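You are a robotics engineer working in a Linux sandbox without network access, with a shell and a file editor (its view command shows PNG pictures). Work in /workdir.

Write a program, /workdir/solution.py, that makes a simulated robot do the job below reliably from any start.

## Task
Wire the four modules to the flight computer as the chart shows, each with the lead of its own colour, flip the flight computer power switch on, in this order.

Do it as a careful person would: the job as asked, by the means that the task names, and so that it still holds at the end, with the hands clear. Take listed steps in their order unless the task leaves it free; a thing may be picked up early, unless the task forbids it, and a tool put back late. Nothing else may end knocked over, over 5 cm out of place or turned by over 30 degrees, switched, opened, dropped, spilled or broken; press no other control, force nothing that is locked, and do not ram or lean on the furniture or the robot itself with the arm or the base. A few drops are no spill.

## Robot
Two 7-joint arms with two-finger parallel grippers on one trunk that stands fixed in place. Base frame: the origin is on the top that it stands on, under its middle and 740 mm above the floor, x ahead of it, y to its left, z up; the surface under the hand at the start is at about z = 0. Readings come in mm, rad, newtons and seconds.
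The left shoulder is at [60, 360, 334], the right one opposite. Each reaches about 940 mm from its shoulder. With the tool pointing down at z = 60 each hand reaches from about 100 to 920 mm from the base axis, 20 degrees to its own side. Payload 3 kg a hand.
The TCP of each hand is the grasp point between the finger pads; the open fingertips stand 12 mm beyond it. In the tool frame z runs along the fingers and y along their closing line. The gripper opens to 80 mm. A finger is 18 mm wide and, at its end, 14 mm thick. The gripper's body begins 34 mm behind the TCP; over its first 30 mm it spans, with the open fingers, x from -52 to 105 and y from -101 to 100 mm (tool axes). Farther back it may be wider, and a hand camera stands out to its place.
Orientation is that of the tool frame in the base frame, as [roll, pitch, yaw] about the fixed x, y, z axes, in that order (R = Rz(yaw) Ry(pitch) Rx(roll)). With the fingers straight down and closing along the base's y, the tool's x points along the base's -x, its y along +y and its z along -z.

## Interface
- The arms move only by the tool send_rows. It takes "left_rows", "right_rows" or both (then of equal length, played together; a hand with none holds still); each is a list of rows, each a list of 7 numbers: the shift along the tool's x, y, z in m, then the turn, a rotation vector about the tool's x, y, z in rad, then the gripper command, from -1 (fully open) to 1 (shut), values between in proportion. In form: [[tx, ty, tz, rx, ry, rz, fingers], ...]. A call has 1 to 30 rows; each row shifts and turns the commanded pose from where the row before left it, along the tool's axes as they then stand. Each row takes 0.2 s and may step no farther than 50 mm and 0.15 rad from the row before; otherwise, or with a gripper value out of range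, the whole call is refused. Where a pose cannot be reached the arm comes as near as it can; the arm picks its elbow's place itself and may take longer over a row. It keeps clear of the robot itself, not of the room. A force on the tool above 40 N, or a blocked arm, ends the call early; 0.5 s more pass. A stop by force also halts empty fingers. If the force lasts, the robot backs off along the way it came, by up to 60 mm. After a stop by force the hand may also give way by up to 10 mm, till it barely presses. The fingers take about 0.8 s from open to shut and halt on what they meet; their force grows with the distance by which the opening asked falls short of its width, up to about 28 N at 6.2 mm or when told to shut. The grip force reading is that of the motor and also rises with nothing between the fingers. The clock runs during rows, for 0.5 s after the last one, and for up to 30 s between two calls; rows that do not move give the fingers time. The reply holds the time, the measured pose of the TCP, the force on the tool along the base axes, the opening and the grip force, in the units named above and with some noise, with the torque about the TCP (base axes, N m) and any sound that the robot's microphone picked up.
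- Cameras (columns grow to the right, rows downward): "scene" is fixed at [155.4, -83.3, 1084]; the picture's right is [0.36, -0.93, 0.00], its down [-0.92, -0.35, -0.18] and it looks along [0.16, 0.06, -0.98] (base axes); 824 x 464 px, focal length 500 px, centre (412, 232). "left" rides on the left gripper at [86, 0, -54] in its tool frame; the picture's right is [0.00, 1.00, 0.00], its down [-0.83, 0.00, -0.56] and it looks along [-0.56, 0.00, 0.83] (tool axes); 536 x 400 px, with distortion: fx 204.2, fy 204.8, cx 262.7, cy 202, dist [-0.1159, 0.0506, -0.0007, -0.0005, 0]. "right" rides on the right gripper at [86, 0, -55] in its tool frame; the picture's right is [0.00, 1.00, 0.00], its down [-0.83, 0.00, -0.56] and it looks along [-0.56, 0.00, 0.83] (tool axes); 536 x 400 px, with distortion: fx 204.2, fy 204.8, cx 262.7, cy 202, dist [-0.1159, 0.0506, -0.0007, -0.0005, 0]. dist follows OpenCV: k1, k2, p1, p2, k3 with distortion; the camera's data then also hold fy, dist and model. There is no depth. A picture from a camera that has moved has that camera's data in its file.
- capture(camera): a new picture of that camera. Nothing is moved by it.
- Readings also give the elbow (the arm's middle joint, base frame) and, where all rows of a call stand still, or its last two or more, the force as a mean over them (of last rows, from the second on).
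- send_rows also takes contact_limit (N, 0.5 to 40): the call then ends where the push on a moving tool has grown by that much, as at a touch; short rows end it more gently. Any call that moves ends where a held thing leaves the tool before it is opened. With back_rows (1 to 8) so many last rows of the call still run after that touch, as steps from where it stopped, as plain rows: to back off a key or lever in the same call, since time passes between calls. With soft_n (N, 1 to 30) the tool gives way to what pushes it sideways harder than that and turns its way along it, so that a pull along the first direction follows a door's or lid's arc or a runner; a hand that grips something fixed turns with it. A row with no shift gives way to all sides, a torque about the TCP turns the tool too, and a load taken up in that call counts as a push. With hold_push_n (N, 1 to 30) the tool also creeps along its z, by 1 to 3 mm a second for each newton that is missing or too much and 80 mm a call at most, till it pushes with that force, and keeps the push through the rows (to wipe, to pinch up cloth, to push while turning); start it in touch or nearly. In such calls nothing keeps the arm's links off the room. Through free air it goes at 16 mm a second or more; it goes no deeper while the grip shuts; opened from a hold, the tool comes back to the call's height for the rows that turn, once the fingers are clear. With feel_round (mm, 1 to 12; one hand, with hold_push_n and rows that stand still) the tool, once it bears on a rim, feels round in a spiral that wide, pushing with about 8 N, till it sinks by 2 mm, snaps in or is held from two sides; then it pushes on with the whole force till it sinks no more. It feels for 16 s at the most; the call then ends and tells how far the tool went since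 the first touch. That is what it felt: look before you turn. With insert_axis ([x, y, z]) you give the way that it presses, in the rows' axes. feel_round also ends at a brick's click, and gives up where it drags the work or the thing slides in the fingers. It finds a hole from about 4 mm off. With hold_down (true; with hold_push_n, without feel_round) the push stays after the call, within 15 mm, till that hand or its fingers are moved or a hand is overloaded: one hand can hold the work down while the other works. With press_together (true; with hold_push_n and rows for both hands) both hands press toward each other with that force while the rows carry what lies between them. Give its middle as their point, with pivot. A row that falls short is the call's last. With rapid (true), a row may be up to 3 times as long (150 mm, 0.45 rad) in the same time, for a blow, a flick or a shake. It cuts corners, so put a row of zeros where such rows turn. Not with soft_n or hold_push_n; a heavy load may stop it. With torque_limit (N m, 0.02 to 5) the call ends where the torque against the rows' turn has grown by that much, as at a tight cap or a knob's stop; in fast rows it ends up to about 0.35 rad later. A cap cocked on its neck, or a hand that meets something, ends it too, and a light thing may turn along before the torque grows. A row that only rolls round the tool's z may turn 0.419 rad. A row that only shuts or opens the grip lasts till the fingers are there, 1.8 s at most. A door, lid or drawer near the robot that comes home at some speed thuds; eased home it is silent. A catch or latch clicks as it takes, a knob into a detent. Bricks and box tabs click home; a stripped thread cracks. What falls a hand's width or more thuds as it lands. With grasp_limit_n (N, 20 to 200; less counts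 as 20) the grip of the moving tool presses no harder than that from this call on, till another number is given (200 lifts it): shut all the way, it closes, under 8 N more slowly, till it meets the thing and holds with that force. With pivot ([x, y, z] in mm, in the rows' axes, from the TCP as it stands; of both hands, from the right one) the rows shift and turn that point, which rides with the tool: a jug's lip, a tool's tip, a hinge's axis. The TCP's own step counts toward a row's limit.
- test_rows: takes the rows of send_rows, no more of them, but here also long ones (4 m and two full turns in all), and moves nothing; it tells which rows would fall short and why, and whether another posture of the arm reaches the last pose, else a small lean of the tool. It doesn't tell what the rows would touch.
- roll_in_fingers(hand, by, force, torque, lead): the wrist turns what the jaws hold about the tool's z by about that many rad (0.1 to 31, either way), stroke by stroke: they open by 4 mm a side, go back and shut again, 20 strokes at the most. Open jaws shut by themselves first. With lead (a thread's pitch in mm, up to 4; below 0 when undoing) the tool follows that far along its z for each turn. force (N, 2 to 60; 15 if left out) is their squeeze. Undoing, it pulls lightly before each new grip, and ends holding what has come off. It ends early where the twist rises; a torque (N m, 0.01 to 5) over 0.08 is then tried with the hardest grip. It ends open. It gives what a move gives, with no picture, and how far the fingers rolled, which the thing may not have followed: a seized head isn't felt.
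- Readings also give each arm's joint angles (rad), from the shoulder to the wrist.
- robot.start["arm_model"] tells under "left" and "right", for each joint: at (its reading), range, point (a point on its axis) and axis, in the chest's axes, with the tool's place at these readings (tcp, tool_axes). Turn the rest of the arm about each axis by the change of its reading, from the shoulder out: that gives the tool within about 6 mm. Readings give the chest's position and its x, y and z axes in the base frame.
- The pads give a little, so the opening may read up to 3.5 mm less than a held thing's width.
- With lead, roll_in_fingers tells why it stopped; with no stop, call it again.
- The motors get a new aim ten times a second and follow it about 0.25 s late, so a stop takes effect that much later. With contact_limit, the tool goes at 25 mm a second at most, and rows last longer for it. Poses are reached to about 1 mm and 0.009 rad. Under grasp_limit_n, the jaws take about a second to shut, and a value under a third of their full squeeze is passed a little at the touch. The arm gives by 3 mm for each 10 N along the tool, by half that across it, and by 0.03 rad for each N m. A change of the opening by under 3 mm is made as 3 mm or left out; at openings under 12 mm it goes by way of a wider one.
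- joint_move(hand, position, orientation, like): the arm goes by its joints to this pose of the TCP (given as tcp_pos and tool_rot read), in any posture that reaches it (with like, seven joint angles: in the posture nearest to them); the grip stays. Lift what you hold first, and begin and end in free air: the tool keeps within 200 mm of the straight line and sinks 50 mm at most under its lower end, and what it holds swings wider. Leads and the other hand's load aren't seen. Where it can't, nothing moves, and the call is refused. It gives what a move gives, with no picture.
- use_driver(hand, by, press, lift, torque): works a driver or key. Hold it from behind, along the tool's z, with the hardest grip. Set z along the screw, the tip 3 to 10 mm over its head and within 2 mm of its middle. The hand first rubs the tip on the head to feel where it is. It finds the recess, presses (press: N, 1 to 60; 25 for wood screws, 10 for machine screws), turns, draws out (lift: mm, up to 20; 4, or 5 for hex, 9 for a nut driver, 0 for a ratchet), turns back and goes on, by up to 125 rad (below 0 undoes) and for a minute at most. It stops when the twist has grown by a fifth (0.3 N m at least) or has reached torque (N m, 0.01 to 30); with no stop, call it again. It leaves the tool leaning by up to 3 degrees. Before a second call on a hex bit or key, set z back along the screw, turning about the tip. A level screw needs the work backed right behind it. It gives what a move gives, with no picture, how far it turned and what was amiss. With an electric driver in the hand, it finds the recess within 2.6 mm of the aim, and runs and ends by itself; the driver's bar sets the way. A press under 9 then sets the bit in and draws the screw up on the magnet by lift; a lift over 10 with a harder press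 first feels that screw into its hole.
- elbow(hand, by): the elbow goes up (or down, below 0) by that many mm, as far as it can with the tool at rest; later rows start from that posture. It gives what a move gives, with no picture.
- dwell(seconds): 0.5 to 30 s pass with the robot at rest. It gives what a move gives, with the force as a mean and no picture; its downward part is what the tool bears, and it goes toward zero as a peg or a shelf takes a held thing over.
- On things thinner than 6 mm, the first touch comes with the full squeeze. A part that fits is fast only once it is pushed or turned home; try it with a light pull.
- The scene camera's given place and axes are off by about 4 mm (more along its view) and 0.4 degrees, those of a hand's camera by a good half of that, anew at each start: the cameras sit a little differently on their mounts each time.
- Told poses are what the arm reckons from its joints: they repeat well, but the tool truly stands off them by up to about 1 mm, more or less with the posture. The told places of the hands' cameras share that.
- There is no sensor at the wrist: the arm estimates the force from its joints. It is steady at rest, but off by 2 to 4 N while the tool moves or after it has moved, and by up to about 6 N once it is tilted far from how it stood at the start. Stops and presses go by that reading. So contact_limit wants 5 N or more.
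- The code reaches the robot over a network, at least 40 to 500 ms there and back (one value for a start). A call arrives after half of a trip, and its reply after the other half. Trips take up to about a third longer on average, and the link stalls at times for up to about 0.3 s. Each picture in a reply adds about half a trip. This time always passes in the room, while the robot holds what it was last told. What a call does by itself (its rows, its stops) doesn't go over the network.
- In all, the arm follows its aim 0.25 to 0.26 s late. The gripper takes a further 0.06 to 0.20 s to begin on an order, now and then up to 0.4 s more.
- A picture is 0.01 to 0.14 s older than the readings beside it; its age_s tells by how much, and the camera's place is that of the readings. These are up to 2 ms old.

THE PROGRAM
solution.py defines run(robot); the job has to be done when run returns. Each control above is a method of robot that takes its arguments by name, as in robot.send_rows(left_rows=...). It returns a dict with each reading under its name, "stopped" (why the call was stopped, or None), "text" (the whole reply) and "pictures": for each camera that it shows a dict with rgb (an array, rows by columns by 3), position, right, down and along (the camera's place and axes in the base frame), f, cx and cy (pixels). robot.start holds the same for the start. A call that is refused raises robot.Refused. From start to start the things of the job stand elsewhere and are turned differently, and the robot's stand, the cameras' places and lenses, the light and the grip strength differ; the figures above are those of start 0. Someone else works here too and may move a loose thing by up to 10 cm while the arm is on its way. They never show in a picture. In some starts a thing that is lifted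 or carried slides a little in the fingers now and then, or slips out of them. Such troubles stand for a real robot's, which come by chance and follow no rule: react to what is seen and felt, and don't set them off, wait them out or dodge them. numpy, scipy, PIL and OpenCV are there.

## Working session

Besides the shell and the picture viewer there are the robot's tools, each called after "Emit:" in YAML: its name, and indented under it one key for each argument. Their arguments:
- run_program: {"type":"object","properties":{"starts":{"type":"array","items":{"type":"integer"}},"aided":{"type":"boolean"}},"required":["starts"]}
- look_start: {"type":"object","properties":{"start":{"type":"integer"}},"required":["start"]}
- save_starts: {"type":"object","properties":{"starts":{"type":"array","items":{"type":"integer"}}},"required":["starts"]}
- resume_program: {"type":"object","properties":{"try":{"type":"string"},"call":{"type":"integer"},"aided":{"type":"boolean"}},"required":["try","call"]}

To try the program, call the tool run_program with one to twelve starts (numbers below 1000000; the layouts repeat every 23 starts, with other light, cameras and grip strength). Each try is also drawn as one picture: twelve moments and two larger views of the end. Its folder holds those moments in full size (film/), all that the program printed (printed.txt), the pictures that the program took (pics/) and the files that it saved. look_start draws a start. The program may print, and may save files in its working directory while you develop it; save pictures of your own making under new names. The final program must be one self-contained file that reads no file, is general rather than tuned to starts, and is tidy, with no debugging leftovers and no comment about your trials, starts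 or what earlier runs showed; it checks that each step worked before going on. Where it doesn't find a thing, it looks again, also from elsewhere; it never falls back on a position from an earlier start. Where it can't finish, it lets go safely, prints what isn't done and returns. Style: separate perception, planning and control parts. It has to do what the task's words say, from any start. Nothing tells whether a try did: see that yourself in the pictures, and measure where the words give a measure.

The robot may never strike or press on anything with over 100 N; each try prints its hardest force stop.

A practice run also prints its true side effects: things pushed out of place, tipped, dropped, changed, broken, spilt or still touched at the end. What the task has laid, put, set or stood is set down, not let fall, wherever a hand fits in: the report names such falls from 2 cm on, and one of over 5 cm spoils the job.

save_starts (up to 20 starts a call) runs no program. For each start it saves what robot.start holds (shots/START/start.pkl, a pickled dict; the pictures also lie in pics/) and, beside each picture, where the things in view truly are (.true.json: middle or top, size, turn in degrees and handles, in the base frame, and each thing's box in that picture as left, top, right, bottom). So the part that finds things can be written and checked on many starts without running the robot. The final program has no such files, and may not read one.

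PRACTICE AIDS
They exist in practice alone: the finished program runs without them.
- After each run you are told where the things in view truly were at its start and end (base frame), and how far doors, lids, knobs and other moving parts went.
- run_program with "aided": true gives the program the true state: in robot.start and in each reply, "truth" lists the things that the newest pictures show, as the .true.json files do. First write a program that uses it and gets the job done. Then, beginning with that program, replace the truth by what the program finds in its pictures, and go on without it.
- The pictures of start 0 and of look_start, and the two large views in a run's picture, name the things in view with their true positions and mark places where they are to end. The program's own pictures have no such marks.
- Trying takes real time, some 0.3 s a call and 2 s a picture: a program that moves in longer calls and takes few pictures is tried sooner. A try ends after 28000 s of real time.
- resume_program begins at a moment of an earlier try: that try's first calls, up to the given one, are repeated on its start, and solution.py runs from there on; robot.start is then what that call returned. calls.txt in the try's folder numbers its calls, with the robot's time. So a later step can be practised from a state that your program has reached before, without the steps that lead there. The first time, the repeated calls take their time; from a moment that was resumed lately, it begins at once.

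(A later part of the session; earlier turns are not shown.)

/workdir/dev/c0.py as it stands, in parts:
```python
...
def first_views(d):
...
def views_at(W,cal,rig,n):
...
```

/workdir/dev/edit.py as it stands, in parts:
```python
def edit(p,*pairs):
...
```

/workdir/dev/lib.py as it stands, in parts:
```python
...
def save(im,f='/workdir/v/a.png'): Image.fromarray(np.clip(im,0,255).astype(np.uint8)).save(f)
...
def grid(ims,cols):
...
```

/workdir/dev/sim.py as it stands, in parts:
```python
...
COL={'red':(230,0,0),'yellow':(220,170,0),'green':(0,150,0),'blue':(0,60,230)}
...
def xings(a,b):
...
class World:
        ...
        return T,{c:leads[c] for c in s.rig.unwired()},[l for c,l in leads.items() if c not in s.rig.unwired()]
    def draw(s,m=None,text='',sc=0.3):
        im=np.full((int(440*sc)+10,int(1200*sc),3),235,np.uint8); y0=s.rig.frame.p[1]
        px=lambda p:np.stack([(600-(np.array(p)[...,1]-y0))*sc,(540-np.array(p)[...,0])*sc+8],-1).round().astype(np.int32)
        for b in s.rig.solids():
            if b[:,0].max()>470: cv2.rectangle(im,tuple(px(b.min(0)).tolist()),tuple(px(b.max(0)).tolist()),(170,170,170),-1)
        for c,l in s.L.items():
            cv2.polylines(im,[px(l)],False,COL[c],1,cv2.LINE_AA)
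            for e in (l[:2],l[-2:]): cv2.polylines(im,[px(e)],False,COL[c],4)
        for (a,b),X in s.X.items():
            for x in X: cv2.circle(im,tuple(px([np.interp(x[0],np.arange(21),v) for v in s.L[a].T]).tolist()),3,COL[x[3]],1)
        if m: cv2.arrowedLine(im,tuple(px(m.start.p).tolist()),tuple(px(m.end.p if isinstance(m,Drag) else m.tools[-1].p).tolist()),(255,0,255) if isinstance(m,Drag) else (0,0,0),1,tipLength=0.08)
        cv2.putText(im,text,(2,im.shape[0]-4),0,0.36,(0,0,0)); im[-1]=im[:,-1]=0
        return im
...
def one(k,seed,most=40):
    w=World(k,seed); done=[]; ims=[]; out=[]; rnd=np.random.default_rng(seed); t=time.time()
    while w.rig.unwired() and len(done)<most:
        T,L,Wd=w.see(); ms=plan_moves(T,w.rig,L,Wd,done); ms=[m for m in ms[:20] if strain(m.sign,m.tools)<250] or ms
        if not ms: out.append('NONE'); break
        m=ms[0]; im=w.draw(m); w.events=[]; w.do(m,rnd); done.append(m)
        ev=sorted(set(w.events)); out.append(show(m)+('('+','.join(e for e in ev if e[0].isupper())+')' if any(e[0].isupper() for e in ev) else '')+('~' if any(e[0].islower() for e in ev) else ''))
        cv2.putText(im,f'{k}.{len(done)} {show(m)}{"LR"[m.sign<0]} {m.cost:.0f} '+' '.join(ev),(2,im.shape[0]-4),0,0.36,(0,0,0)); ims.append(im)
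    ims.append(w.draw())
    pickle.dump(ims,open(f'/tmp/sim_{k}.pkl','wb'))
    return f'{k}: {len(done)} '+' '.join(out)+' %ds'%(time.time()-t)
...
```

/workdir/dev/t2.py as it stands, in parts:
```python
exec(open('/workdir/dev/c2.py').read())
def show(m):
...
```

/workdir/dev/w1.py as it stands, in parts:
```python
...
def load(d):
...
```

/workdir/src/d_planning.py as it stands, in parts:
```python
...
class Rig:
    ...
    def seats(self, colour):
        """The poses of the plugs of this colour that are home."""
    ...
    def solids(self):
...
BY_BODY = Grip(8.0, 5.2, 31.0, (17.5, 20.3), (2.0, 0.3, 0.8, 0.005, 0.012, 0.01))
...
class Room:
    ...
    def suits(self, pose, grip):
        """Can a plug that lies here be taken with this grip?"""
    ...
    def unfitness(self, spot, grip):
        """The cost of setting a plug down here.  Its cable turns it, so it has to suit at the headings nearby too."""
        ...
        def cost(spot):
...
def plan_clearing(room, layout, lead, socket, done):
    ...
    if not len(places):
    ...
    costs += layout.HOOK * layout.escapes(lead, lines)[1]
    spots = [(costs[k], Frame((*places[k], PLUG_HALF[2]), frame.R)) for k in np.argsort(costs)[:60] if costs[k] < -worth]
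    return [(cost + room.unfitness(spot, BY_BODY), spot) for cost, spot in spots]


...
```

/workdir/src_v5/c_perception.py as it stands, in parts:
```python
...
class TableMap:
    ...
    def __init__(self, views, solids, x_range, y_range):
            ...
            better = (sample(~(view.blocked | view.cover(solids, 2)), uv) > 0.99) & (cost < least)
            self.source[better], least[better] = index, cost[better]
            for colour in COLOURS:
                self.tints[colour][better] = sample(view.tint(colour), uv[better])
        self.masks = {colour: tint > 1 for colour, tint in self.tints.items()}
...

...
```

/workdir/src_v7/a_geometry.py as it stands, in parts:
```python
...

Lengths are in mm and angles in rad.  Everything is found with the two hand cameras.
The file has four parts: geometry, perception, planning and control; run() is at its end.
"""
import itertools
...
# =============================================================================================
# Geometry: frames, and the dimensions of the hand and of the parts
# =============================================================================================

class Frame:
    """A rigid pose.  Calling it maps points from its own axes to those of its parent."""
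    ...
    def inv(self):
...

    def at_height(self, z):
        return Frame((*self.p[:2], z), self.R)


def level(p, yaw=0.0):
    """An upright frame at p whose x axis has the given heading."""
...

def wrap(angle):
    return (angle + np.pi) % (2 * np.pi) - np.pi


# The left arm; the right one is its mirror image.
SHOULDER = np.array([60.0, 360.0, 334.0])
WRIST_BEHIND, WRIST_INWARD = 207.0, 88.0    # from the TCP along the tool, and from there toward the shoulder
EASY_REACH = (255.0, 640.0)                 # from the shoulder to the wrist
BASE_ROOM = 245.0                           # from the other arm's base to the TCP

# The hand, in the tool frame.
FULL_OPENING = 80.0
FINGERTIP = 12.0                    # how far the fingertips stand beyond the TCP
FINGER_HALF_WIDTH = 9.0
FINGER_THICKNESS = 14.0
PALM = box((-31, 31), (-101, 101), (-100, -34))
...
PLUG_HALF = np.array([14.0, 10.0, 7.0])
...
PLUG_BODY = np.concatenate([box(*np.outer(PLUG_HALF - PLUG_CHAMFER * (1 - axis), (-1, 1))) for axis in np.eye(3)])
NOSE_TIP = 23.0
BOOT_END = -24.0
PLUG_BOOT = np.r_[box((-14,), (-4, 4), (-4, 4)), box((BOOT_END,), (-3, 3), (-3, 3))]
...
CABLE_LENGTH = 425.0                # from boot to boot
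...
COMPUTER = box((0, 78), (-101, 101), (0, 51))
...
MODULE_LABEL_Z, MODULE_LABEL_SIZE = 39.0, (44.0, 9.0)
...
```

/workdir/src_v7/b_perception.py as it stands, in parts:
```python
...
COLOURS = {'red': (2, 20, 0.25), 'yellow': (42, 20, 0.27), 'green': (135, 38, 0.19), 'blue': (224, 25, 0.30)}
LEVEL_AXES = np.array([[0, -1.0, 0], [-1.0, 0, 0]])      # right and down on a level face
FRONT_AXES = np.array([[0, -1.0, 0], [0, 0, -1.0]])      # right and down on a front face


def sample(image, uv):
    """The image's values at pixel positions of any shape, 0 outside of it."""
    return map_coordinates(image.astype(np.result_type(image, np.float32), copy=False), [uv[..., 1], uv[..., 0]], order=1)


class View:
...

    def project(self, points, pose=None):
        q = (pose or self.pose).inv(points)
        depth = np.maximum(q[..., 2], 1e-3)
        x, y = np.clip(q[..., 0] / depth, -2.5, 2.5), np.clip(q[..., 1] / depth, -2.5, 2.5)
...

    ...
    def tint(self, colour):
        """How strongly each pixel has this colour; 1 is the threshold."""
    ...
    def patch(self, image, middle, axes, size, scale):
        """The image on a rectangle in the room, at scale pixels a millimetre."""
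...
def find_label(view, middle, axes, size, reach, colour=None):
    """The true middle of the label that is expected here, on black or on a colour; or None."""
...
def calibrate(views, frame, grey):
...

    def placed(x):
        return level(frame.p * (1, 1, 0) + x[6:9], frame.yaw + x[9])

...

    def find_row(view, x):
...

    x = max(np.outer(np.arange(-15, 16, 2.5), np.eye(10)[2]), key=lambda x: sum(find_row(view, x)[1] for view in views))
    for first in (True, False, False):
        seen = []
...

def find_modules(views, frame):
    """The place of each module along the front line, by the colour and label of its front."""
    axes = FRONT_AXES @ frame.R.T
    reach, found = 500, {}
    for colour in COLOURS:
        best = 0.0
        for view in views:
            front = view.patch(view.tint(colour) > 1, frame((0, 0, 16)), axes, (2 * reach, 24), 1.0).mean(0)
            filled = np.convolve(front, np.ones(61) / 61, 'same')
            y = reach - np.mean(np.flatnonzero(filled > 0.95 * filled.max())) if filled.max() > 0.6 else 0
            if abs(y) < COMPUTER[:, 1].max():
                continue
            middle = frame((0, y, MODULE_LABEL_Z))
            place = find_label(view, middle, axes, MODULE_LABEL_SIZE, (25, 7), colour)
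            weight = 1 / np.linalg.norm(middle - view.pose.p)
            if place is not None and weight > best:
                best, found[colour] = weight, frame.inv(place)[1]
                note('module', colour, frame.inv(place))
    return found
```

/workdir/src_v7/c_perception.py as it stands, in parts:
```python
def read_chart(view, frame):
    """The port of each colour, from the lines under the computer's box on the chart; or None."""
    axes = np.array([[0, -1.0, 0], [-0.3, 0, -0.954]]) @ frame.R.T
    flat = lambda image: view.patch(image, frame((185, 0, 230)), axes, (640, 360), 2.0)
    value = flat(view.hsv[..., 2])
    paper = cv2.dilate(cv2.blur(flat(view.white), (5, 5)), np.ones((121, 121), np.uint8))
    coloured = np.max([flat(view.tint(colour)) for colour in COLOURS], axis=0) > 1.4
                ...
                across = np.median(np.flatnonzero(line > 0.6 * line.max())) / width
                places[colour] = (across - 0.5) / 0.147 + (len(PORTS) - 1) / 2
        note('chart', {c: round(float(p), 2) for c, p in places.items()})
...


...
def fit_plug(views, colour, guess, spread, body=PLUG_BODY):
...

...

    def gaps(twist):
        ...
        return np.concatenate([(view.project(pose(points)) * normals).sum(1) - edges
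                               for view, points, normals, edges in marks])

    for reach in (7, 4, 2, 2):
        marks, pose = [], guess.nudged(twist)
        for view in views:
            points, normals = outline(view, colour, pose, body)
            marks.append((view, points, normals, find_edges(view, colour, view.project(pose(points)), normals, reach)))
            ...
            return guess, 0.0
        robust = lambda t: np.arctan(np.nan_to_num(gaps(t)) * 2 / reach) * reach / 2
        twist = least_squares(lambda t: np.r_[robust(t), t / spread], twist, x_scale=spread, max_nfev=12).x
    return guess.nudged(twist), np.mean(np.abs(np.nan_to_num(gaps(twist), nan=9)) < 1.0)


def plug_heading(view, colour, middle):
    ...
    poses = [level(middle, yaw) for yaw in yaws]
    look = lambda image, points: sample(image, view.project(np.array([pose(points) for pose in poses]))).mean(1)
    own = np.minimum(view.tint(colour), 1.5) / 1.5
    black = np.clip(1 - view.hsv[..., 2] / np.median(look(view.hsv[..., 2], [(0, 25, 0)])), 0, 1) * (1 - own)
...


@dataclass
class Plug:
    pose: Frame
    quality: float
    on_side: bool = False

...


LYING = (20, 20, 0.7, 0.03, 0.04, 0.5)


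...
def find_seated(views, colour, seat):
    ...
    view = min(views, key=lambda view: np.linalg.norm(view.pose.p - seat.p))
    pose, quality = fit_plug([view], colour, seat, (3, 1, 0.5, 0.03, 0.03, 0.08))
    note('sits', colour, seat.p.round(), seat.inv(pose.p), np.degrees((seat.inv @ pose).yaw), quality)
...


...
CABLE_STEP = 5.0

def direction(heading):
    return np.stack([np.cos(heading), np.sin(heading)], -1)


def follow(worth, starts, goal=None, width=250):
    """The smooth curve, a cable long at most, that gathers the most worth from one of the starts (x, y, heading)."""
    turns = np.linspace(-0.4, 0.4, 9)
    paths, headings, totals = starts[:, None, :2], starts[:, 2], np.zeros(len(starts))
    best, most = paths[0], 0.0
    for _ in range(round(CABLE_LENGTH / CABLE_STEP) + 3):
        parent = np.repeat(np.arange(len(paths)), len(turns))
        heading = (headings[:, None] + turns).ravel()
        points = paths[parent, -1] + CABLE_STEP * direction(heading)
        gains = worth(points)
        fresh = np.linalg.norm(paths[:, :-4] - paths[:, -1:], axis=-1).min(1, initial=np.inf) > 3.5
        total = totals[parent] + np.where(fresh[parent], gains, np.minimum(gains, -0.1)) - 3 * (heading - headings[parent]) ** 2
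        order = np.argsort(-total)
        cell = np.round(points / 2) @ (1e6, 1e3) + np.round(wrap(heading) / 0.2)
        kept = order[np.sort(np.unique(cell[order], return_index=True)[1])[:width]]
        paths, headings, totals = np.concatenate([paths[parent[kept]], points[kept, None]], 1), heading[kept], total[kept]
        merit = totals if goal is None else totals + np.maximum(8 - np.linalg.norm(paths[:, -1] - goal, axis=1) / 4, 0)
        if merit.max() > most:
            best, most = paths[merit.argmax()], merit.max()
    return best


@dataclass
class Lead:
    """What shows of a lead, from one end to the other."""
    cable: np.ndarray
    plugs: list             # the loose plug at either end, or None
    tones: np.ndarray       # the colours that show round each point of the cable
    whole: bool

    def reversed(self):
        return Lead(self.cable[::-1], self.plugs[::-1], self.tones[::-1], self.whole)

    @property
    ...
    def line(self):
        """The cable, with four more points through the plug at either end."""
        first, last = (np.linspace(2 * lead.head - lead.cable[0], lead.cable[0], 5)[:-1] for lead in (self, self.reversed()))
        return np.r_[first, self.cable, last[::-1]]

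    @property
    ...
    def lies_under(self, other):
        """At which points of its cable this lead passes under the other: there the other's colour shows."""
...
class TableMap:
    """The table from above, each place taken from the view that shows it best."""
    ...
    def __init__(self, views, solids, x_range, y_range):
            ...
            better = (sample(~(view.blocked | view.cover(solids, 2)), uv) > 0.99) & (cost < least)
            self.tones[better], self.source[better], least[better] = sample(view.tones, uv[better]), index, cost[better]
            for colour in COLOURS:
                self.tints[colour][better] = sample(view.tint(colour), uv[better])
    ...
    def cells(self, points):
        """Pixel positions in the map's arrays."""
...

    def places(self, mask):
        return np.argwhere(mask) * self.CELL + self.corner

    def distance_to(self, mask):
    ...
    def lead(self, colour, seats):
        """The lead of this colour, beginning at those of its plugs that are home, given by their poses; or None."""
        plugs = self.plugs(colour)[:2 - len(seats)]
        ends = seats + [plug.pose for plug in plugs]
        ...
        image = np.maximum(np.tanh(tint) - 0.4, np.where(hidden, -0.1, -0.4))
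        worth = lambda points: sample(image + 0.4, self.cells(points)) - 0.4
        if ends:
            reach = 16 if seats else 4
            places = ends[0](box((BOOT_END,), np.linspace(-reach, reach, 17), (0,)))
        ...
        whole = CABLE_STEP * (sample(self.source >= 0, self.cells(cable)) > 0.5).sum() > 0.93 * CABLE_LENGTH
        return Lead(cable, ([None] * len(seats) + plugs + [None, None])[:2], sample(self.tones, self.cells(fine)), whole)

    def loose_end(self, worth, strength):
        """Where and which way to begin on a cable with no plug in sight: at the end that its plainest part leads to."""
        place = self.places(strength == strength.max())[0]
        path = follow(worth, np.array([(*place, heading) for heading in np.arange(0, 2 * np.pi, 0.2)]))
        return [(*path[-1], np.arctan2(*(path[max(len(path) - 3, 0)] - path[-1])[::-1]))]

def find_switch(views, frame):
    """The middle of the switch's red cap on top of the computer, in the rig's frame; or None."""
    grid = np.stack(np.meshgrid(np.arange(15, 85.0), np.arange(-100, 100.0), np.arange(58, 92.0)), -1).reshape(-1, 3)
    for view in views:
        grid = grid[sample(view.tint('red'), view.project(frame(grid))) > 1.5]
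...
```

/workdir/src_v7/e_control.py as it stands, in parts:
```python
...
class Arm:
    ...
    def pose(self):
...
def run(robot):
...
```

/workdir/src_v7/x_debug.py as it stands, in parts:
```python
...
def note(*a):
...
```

View /workdir/v/a.png

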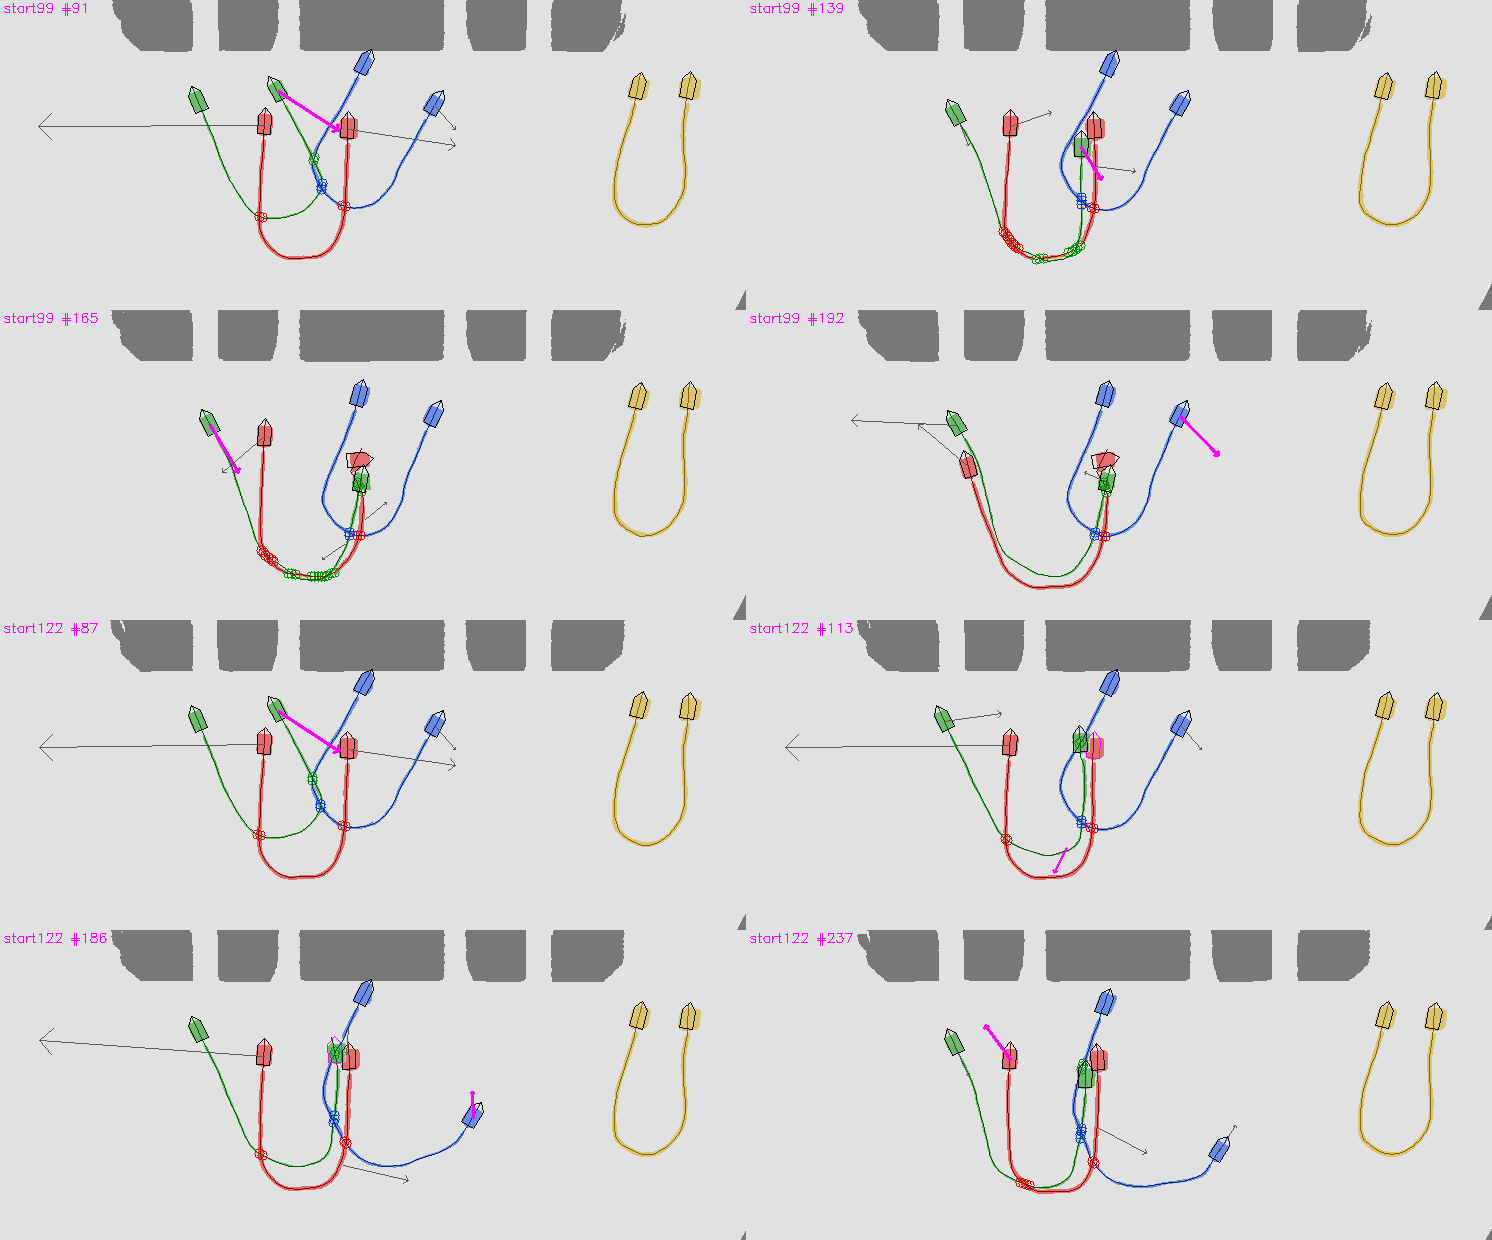

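```bash
cd /workdir; cat > /tmp/e.py <<'E'
exec(open('/workdir/dev/edit.py').read())
edit('d_planning.py',("""    spots = [(costs[k], Frame((*places[k], PLUG_HALF[2]), frame.R)) for k in np.argsort(costs)[:60] if costs[k] < -worth]
    return [(cost + room.unfitness(spot, BY_BODY), spot) for cost, spot in spots]""",
"""    spots = ((costs[k], Frame((*places[k], PLUG_HALF[2]), frame.R)) for k in np.argsort(costs) if costs[k] < -worth)
    free = ((cost + room.unfitness(spot, BY_BODY), spot) for cost, spot in spots if room.suits(spot, BY_BODY))
    return list(itertools.islice(free, 60))"""))
E
cat dev/edit.py; for s in 0 1 2 3; do python3 dev/sim.py 7 3 -s $s | head -2; done; python3 /tmp/e.py; ./build.sh; echo; for s in 0 1 2 3; do python3 dev/sim.py 7 3 -s $s | head -2; done
```

```text
def edit(p,*pairs):
    p='/workdir/src/'+p; s=open(p).read()
    for a,b in pairs:
        if isinstance(a,tuple): a=s[s.index(a[0]):s.index(a[1],s.index(a[0]))] if a[1] else s[s.index(a[0]):]
        assert s.count(a)==1,(a,s.count(a)); s=s.replace(a,b)
    open(p,'w').write(s)
7: 18 bD(CLASP:g) ys ys bs rs gs gs gs r+ rs r+ b+ b+ ys~ y+ y+ g+~ g+ 38s
3: 16 bD~ yD gD gs bs ys r+ r+ b+ b+ g+ gs~ g+ ys~ y+ y+ 36s
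7: 18 gs ys rs bD~ bs bs ys gs ys r+ rs r+ b+ b+ y+ y+ g+~ g+ 33s
3: 18 yD gD gs rs bs bD ys r+ r+ b+ b+ g+ gs gs g+ ys~ y+ y+ 32s
7: 18 bD(CLASP:g) ys ys bs rs gs gs gs r+ rs r+ b+ b+ ys~ y+ y+ g+~ g+ 32s
3: 16 bD~ yD gD gs bs ys r+ r+ b+ b+ g+ gs g+ ys~ y+ y+ 31s
7: 18 bD(UNDER:g) bs ys ys rs gs gs gs r+ rs r+ b+ b+ ys y+ y+ g+~ g+ 32s
3: 17 yD gD gs rs bs bD r+ r+ b+ b+ yD g+ gs g+ ys~ y+ y+ 32s

7: 22 bD(CLASP:g) ys ys bs gs gs rs gs gs r+ bs rs r+ b+ b+ ys~ y+ y+ gs~ g+ gD g+ 37s
3: 16 bD~ yD gD gs bs ys r+ r+ b+ b+ g+ gs~ g+ ys~ y+ y+ 29s
7: 18 gs ys rs bD~ bs bs ys gs ys r+ rs r+ b+ b+ y+ y+ g+~ g+ 33s
3: 18 yD gD gs rs bs bD ys r+ r+ b+ b+ g+ gs gs g+ ys~ y+ y+ 32s
7: 19 bD(CLASP:g) ys ys bs gs gs rs gs r+ gs bs r+ b+ b+ g+ g+ ys~ y+ y+ 33s
3: 16 bD~ yD gD gs bs ys r+ r+ b+ b+ g+ gs g+ ys~ y+ y+ 32s
7: 19 bD(UNDER:g) bs ys ys gs gs rs gs bs r+ gs r+ b+ b+ g+ g+ ys y+ y+ 35s
3: 17 yD gD gs rs bs bD r+ r+ b+ b+ yD g+ gs g+ ys~ y+ y+ 33sException ignored on flushing sys.stdout:
BrokenPipeError: [Errno 32] Broken pipe
Exception ignored on flushing sys.stdout:
BrokenPipeError: [Errno 32] Broken pipe
Exception ignored on flushing sys.stdout:
BrokenPipeError: [Errno 32] Broken pipe
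Exception ignored on flushing sys.stdout:
BrokenPipeError: [Errno 32] Broken pipe
Exception ignored on flushing sys.stdout:
BrokenPipeError: [Errno 32] Broken pipe
Exception ignored on flushing sys.stdout:
BrokenPipeError: [Errno 32] Broken pipe
Exception ignored on flushing sys.stdout:
BrokenPipeError: [Errno 32] Broken pipe
Exception ignored on flushing sys.stdout:
BrokenPipeError: [Errno 32] Broken pipe
```

```bash
cd /workdir; cat > dev/sim2.py <<'E'
# offline closed loop, begun from a recorded moment: sim2.py run:n ... [-s seed] [-x code]
import sys
A=sys.argv[1:]; sys.argv=['x']
exec(open('/workdir/dev/sim.py').read())
_draw=None
exec(open('/workdir/dev/c2.py').read().split('def draw')[0])
seed=int(A[A.index('-s')+1]) if '-s' in A else 0
if '-x' in A: exec(A[A.index('-x')+1])
def state(it):
    f='/tmp/state_'+it.replace(':','_')+'.pkl'
    if not os.path.exists(f):
        d,k=it.split(':'); rig,cal,W,P=first_views(d); k=int(k); n=P[k] if k<30 else max(p for p in P if p<=k)
        T=TableMap(views_at(W,cal,rig,n),rig.solids(),(30,565),(-650,650)); L={c:T.lead(c,rig.seats(c)) for c in COLOURS}
        K={c:L[c].knots for c in L}; X={}
        for a,b in itertools.combinations(COL,2):
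            X[a,b]=[]
            for x in xings(K[a],K[b]):
                p=np.array([np.interp(x[0],np.arange(21),v) for v in K[a].T])
                da,db=(np.linalg.norm(L[u].cable[L[u].lies_under(L[v])]-p,axis=1).min(initial=1e3) for u,v in ((a,b),(b,a)))
                X[a,b].append([*x,b if da<db else a])
        pickle.dump((rig.frame.p[1],K,X),open(f,'wb'))
    return pickle.load(open(f,'rb'))
_init=World.__init__
def init(s,k,seed):
    _init(s,0,0); y0,s.L,s.X=state(k); s.rig.frame=level((455,y0,0))
World.__init__=init
its=[a for a in A if ':' in a]
for it in its: state(it)
from multiprocessing import Pool
with Pool(2) as p:
    tot=p.starmap(one,[(it,seed) for it in its])
if '-q' not in A: print(*tot,sep='\n')
t=' '.join(tot); print('moves',sum(int(x.split()[1]) for x in tot),'max',max(int(x.split()[1]) for x in tot),{k:t.count(k) for k in ('UNDER:','UNDER!','CLASP','~','D ','NONE')})
save(grid(sum([pickle.load(open(f'/tmp/sim_{k}.pkl','rb')) for k in its],[])[:40],4))
E
python3 dev/sim2.py 026_start99:91 026_start122:87
```

```text
026_start99:91: 17 rs gs bs~ bD rs gs gs r+ r+ b+ b+ ys~ y+~ y+ g+~ gD g+ 32s
026_start122:87: 17 rs gs(CLASP:b)~ gs bs~ bD rs~ gs gs r+ r+ b+ b+ ys~ y+ y+ g+~ g+ 34s
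moves 34 max 17 {'UNDER:': 0, 'UNDER!': 0, 'CLASP': 1, '~': 9, 'D ': 3, 'NONE': 0}
```

View /workdir/v/a.png

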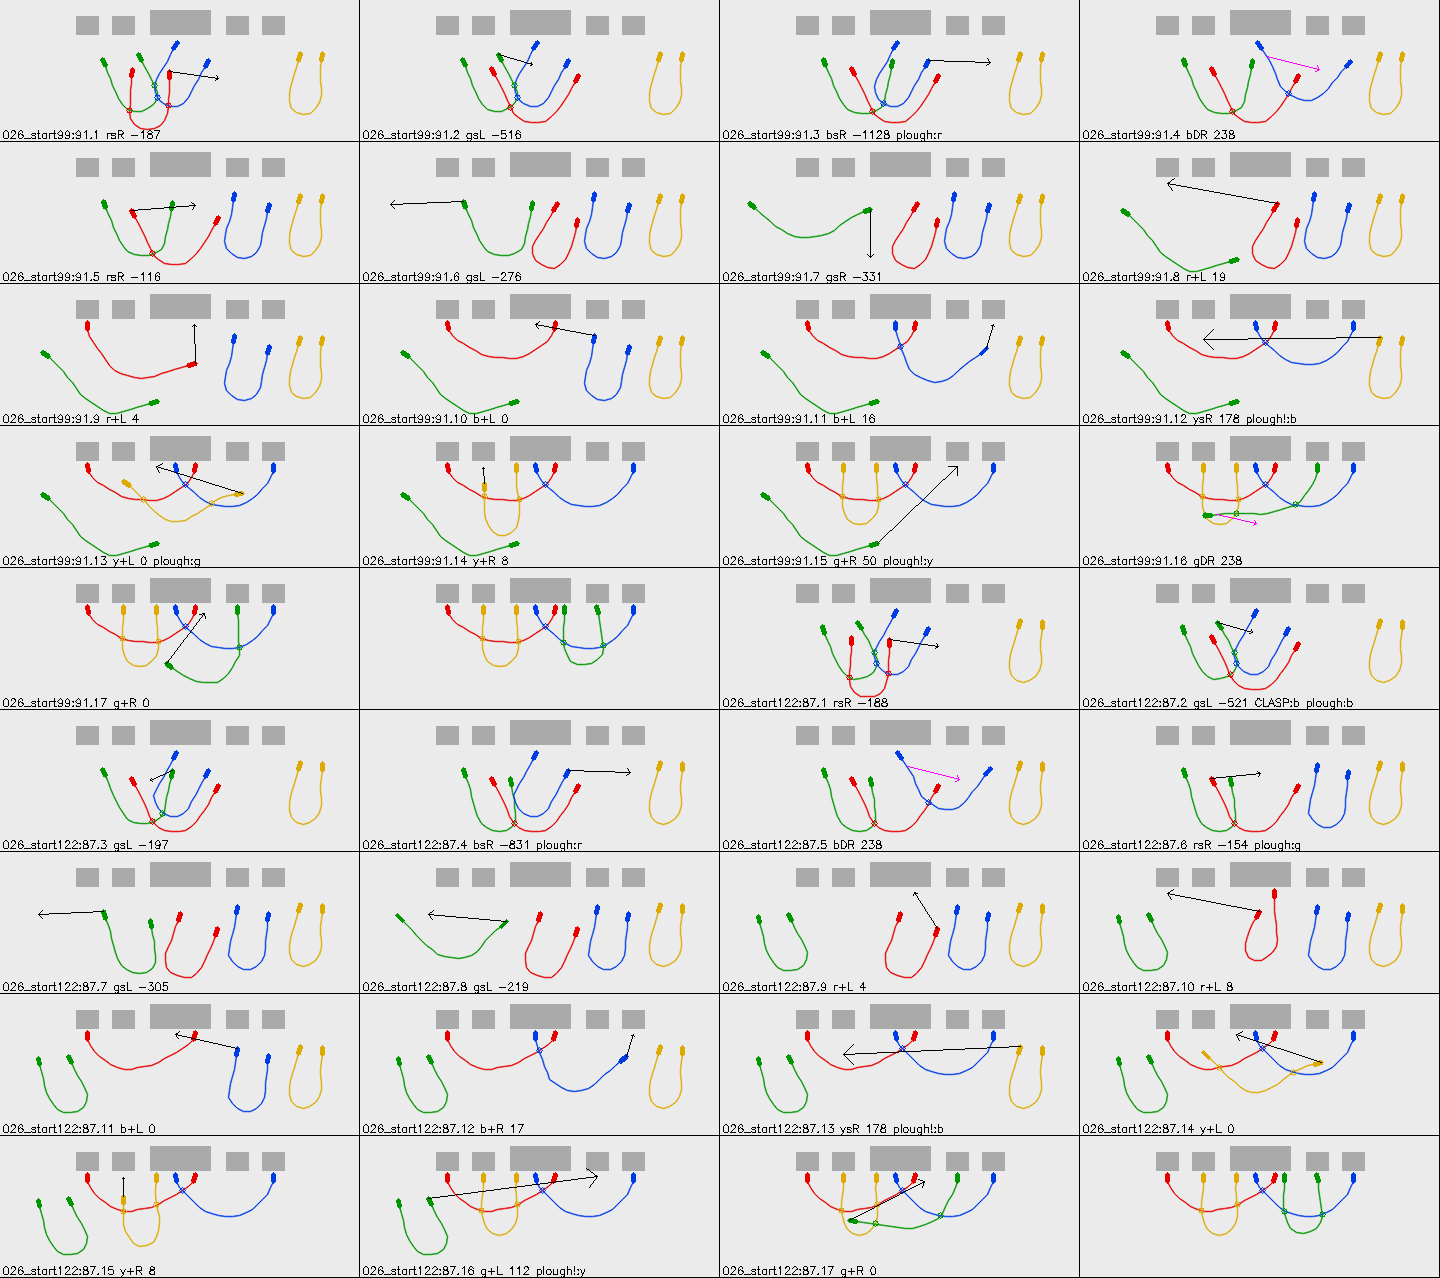

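```bash
cd /workdir; cp -r src src_v8; grep -h REFUSED runs/02[3-6]*/log.txt | cut -d' ' -f2-12 | sort | uniq -c | sort -rn | head -5; awk 'length>120 && !/note\(/{c[FILENAME]++} END{for(f in c)print f,c[f]}' src/[a-e]*.py; python3 - <<'E'
import ast,re,glob
s=''.join(open(f).read() for f in sorted(glob.glob('/workdir/src/[a-e]*.py')))
t=ast.parse(s)
names=set()
for n in ast.walk(t):
    if isinstance(n,(ast.FunctionDef,ast.ClassDef)): names.add(n.name)
for n in t.body:
    if isinstance(n,ast.Assign):
        for x in ast.walk(n.targets[0]):
            if isinstance(x,ast.Name): names.add(x.id)
    if isinstance(n,(ast.Import,ast.ImportFrom)): names|={a.asname or a.name for a in n.names}
print([n for n in names if len(re.findall(r'\b'+n+r'\b',s))<2])
print([n.name for n in ast.walk(t) if isinstance(n,(ast.FunctionDef,ast.ClassDef)) and not ast.get_docstring(n) and not n.name.startswith('__')])
E
```

```text
src/d_planning.py 24
src/b_perception.py 1
src/c_perception.py 4
src/e_control.py 3
['NOSE_TIP', '__call__', '__matmul__']
['wrap', 'Plug', 'direction', 'Socket', 'hand_points', 'Rig', 'body_grips', 'push_path', 'Move', 'Job', 'run', 'inv', 'yaw', 'at_height', 'project', 'placed', 'misses', 'find_row', 'beside', 'gaps', 'reversed', 'places', 'pair', 'solids', 'modules', 'straddles', 'others', 'total_mess', 'repeats', 'reading', 'pose', 'width', 'twisted', 'heard', 'is_at', 'go', 'reaches', 'fingers', 'look', 'nearer_arm', 'find_rig', 'read_chart', 'look_at_seat', 'straighten', 'carry', 'do_carry', 'do_drag', 'do_rake', 'find_switch', 'report', 'cost']
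```

```bash
cd /workdir; cat > /tmp/e.py <<'E'
exec(open('/workdir/dev/edit.py').read())
edit('a_geometry.py',
("""Lengths are in mm and angles in rad.  Everything is found with the two hand cameras.
The file has four parts: geometry, perception, planning and control; run() is at its end.
""","""The hand cameras are first fitted to the port labels; then the modules are found and the chart is
read.  After that the robot goes round one loop: look at the plugs that are in, trace the loose
leads, choose one move (lay a lead aside, draw a plug into the open, or plug it in) and make it.
The switch is tipped over only once all eight plugs have been seen to be home.

Lengths are in mm and angles in rad.  The file has four parts: geometry, perception, planning and
control; run() is at its end.
"""),
("NOSE_TIP = 23.0\n",""),
("""def wrap(angle):
    return (angle + np.pi) % (2 * np.pi) - np.pi
""","""def wrap(angle):
    \"\"\"The same angle, between -pi and pi.\"\"\"
    return (angle + np.pi) % (2 * np.pi) - np.pi


def direction(angle):
    \"\"\"The unit vector on the table for each angle.\"\"\"
    return np.stack([np.cos(angle), np.sin(angle)], -1)


def heading(lines):
    \"\"\"Which way each line of points on the table points at its start.\"\"\"
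    nose = lines[..., 0, :] - lines[..., 1, :]
    return np.arctan2(nose[..., 1], nose[..., 0])
"""),
("""    def at_height(self, z):
""","""    def at_height(self, z):
        \"\"\"This pose, raised or lowered to z.\"\"\"
"""),
("""# Geometry: frames, and the dimensions of the hand and of the parts
""","""# Geometry: frames, and the dimensions of the robot and of the parts
"""),
)
edit('b_perception.py',
("""    return map_coordinates(image.astype(np.result_type(image, np.float32), copy=False), [uv[..., 1], uv[..., 0]], order=1)
""","""    values = image.astype(np.result_type(image, np.float32), copy=False)
    return map_coordinates(values, [uv[..., 1], uv[..., 0]], order=1)
"""),
("""    def project(self, points, pose=None):
""","""    def project(self, points, pose=None):
        \"\"\"The pixel positions of points of the room, seen from the camera's pose or from another.\"\"\"
"""),
("""    def placed(x):
        return level(""","""    # x holds the twist of the camera on its mount, then the shift and the turn of the computer.
    def placed(x):
        return level("""),
("""    x = max(np.outer(np.arange(-15, 16, 2.5), np.eye(10)[2]), key=lambda x: sum(find_row(view, x)[1] for view in views))
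""","""    along_view = np.outer(np.arange(-15, 16, 2.5), np.eye(10)[2])
    x = max(along_view, key=lambda x: sum(find_row(view, x)[1] for view in views))
"""),
("""def find_modules(views, frame):
    \"\"\"The place of each module along the front line, by the colour and label of its front.\"\"\"
    axes = FRONT_AXES @ frame.R.T
    reach, found = 500, {}
    for colour in COLOURS:
        best = 0.0
        for view in views:
            front = view.patch(view.tint(colour) > 1, frame((0, 0, 16)), axes, (2 * reach, 24), 1.0).mean(0)
            filled = np.convolve(front, np.ones(61) / 61, 'same')
            y = reach - np.mean(np.flatnonzero(filled > 0.95 * filled.max())) if filled.max() > 0.6 else 0
            if abs(y) < COMPUTER[:, 1].max():
                continue
            middle = frame((0, y, MODULE_LABEL_Z))
            place = find_label(view, middle, axes, MODULE_LABEL_SIZE, (25, 7), colour)
            weight = 1 / np.linalg.norm(middle - view.pose.p)
            if place is not None and weight > best:
                best, found[colour] = weight, frame.inv(place)[1]
                note('module', colour, frame.inv(place))
    return found
""","""def find_modules(view, frame):
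    \"\"\"The place along the front line of each module in view, by the colour and the label of its front.\"\"\"
    axes = FRONT_AXES @ frame.R.T
    reach, found = 500, {}
    for colour in COLOURS:
        front = view.patch(view.tint(colour) > 1, frame((0, 0, 16)), axes, (2 * reach, 24), 1.0).mean(0)
        filled = np.convolve(front, np.ones(61) / 61, 'same')
        y = reach - np.mean(np.flatnonzero(filled > 0.95 * filled.max())) if filled.max() > 0.6 else 0
        if abs(y) > COMPUTER[:, 1].max():
            place = find_label(view, frame((0, y, MODULE_LABEL_Z)), axes, MODULE_LABEL_SIZE, (25, 7), colour)
            if place is not None:
                found[colour] = frame.inv(place)[1]
                note('module', colour, frame.inv(place))
    return found
"""),
("""    flat = lambda image: view.patch(image, frame((185, 0, 230)), axes, (640, 360), 2.0)
    value = flat(view.hsv[..., 2])
""","""
    def flat(image):
        return view.patch(image, frame(CHART_MIDDLE), axes, (640, 360), 2.0)

    value = flat(view.hsv[..., 2])
"""),
("""    axes = np.array([[0, -1.0, 0], [-0.3, 0, -0.954]]) @ frame.R.T
""","""    axes = CHART_AXES @ frame.R.T
"""),
("(across - 0.5) / 0.147 +","(across - 0.5) / CHART_PITCH +"),
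("""FRONT_AXES = np.array([[0, -1.0, 0], [0, 0, -1.0]])      # right and down on a front face
""","""FRONT_AXES = np.array([[0, -1.0, 0], [0, 0, -1.0]])      # right and down on a front face
CHART_AXES = np.array([[0, -1.0, 0], [-0.3, 0, -0.954]])  # right and down on the chart, which leans back
"""),
("[-1.0, 0, 0]])      # right","[-1.0, 0, 0]])       # right"),
("[0, 0, -1.0]])      # right","[0, 0, -1.0]])       # right"),
)
s=open('/workdir/src/a_geometry.py').read()
s=s.rstrip('\n')+"""
CHART_MIDDLE = (185, 0, 230)        # about where the chart's diagram stands
CHART_PITCH = 0.147                 # from port to port on it, in widths of the computer's box
"""
open('/workdir/src/a_geometry.py','w').write(s)
edit('c_perception.py',
("""                               for view, points, normals, edges in marks])

    for reach in""","""                               for view, points, normals, edges in marks])

    def misses(twist):
        return np.r_[np.arctan(np.nan_to_num(gaps(twist)) * 2 / reach) * reach / 2, twist / spread]

    for reach in"""),
("""        robust = lambda t: np.arctan(np.nan_to_num(gaps(t)) * 2 / reach) * reach / 2
        twist = least_squares(lambda t: np.r_[robust(t), t / spread], twist, x_scale=spread, max_nfev=12).x
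""","""        twist = least_squares(misses, twist, x_scale=spread, max_nfev=12).x
"""),
("""    look = lambda image, points: sample(image, view.project(np.array([pose(points) for pose in poses]))).mean(1)
""","""
    def look(image, points):
        return sample(image, view.project(np.array([pose(points) for pose in poses]))).mean(1)

"""),
("""class Plug:
""","""class Plug:
    \"\"\"A loose plug as it was seen; its quality is the share of its outline that fits.\"\"\"
"""),
("""LYING = (20, 20, 0.7, 0.03, 0.04, 0.5)
""","""# How far a plug's pose may be from the guess, as a twist: on the table, and in a socket.
LYING = (20, 20, 0.7, 0.03, 0.04, 0.5)
SEATED = (3, 1, 0.5, 0.03, 0.03, 0.08)
"""),
("seat, (3, 1, 0.5, 0.03, 0.03, 0.08))","seat, SEATED)"),
("""def direction(heading):
    return np.stack([np.cos(heading), np.sin(heading)], -1)


""",""),
(("def follow(","@dataclass\nclass Lead"),'''def follow(worth, starts, goal=None, width=250):
    """The smooth curve, a cable long at most, that gathers the most worth from one of the starts (x, y, heading).

    It is a beam search that keeps so many curves at each step; one that ends near the goal is preferred."""
    turns = np.linspace(-0.4, 0.4, 9)
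    paths, headings, totals = starts[:, None, :2], starts[:, 2], np.zeros(len(starts))
    best, most = paths[0], 0.0
    for _ in range(round(CABLE_LENGTH / CABLE_STEP) + 3):
        parent = np.repeat(np.arange(len(paths)), len(turns))
        angles = (headings[:, None] + turns).ravel()
        points = paths[parent, -1] + CABLE_STEP * direction(angles)
        gains = worth(points)
        fresh = np.linalg.norm(paths[:, :-4] - paths[:, -1:], axis=-1).min(1, initial=np.inf) > 3.5
        gains = np.where(fresh[parent], gains, np.minimum(gains, -0.1))
        total = totals[parent] + gains - 3 * (angles - headings[parent]) ** 2
        order = np.argsort(-total)
        cell = np.round(points / 2) @ (1e6, 1e3) + np.round(wrap(angles) / 0.2)
        kept = order[np.sort(np.unique(cell[order], return_index=True)[1])[:width]]
        paths = np.concatenate([paths[parent[kept]], points[kept, None]], 1)
        headings, totals = angles[kept], total[kept]
        bonus = 0 if goal is None else np.maximum(8 - np.linalg.norm(paths[:, -1] - goal, axis=1) / 4, 0)
        merit = totals + bonus
        if merit.max() > most:
            best, most = paths[merit.argmax()], merit.max()
    return best


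'''),
("""    def reversed(self):
""","""    def reversed(self):
        \"\"\"The same lead, from its other end.\"\"\"
"""),
("""        first, last = (np.linspace(2 * lead.head - lead.cable[0], lead.cable[0], 5)[:-1] for lead in (self, self.reversed()))
""","""        first, last = (np.linspace(2 * lead.head - lead.cable[0], lead.cable[0], 5)[:-1]
                       for lead in (self, self.reversed()))
"""),
("""            self.tones[better], self.source[better], least[better] = sample(view.tones, uv[better]), index, cost[better]
""","""            self.source[better], least[better] = index, cost[better]
            self.tones[better] = sample(view.tones, uv[better])
"""),
("""    def places(self, mask):
""","""    def places(self, mask):
        \"\"\"The points of the table under the mask.\"\"\"
"""),
("""        worth = lambda points: sample(image + 0.4, self.cells(points)) - 0.4
        if ends:
""","""
        def worth(points):
            return sample(image + 0.4, self.cells(points)) - 0.4

        if ends:
"""),
("""        \"\"\"The lead of this colour, beginning at those of its plugs that are home, given by their poses; or None.\"\"\"
""","""        \"\"\"The lead of this colour, beginning at the poses of those of its plugs that are home; or None.\"\"\"
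"""),
("""        return Lead(cable, ([None] * len(seats) + plugs + [None, None])[:2], sample(self.tones, self.cells(fine)), whole)
""","""        plugs = ([None] * len(seats) + plugs + [None, None])[:2]
        return Lead(cable, plugs, sample(self.tones, self.cells(fine)), whole)
"""),
("""        \"\"\"Where and which way to begin on a cable with no plug in sight: at the end that its plainest part leads to.\"\"\"
""","""        \"\"\"Where and which way to begin on a cable with no plug in sight: the end that its plainest part leads to.\"\"\"
"""),
("np.array([(*place, heading) for heading in np.arange(0, 2 * np.pi, 0.2)])","np.array([(*place, angle) for angle in np.arange(0, 2 * np.pi, 0.2)])"),
("""def find_switch(views, frame):
    \"\"\"The middle of the switch's red cap on top of the computer, in the rig's frame; or None.\"\"\"
    grid = np.stack(np.meshgrid(np.arange(15, 85.0), np.arange(-100, 100.0), np.arange(58, 92.0)), -1).reshape(-1, 3)
""","""# ------------------------------------------------------------------------------- the switch

def find_switch(views, frame):
    \"\"\"The middle of the switch's cap in the rig's frame, or None: the room over the computer that is red in all views.\"\"\"
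    grid = np.stack(np.meshgrid(np.arange(15, 85.0), np.arange(-100, 100.0), np.arange(58, 92.0)), -1).reshape(-1, 3)
"""),
("""The middle of the switch's cap in the rig's frame, or None: the room over the computer that is red in all views.""","""The middle of the switch's cap in the rig's frame, or None: what is red in all views, over the computer."""),
)
E
python3 /tmp/e.py; tail -12 src/a_geometry.py; head -5 src/b_perception.py; tail -3 src/b_perception.py;  head -3 src/c_perception.py
```

```text
SOCKET_Z = 24.0
COMPUTER = box((0, 78), (-101, 101), (0, 51))
COMPUTER_TOP = [box((29, 78), (-23, 90), (50, 60)), box((33, 67), (-78, -62), (50, 84))]    # fins, switch
SWITCH_PIVOT_X = 50.0
FRONT_LABEL_Z, FRONT_LABEL_SIZE = 41.0, (13.0, 13.0)
TOP_LABEL_X, TOP_LABEL_Z, TOP_LABEL_SIZE = 9.5, 50.3, (14.0, 14.0)
MODULE_LABEL_Z, MODULE_LABEL_SIZE = 39.0, (44.0, 9.0)
MODULE = box((0, 58), (-35, 35), (0, 48))
MODULE_TOP = {'red': box((5, 54), (-25, 25), (48, 81)),          # lidar
              'yellow': box((39, 53), (-27, -13), (48, 128)),    # antenna
              'green': box((27, 49), (-32, 32), (48, 63)),       # camera
              'blue': box((3, 55), (-27, 27), (48, 63))}         # receiver


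# =============================================================================================
# Perception
# =============================================================================================
                best, found[colour] = weight, frame.inv(place)[1]
                note('module', colour, frame.inv(place))
    return found


def read_chart(view, frame):Traceback (most recent call last):
  File "/tmp/e.py", line 39, in <module>
    edit('b_perception.py',
    ~~~~^^^^^^^^^^^^^^^^^^^
    ("""    return map_coordinates(image.astype(np.result_type(image, np.float32), copy=False), [uv[..., 1], uv[..., 0]], order=1)
    ^^^^^^^^^^^^^^^^^^^^^^^^^^^^^^^^^^^^^^^^^^^^^^^^^^^^^^^^^^^^^^^^^^^^^^^^^^^^^^^^^^^^^^^^^^^^^^^^^^^^^^^^^^^^^^^^^^^^^^^^^^^^^^
    ...<66 lines>...
    ("[0, 0, -1.0]])      # right","[0, 0, -1.0]])       # right"),
    ^^^^^^^^^^^^^^^^^^^^^^^^^^^^^^^^^^^^^^^^^^^^^^^^^^^^^^^^^^^^^^^
    )
    ^
  File "<string>", line 5, in edit
AssertionError: ('    flat = lambda image: view.patch(image, frame((185, 0, 230)), axes, (640, 360), 2.0)\n    value = flat(view.hsv[..., 2])\n', 0)
```

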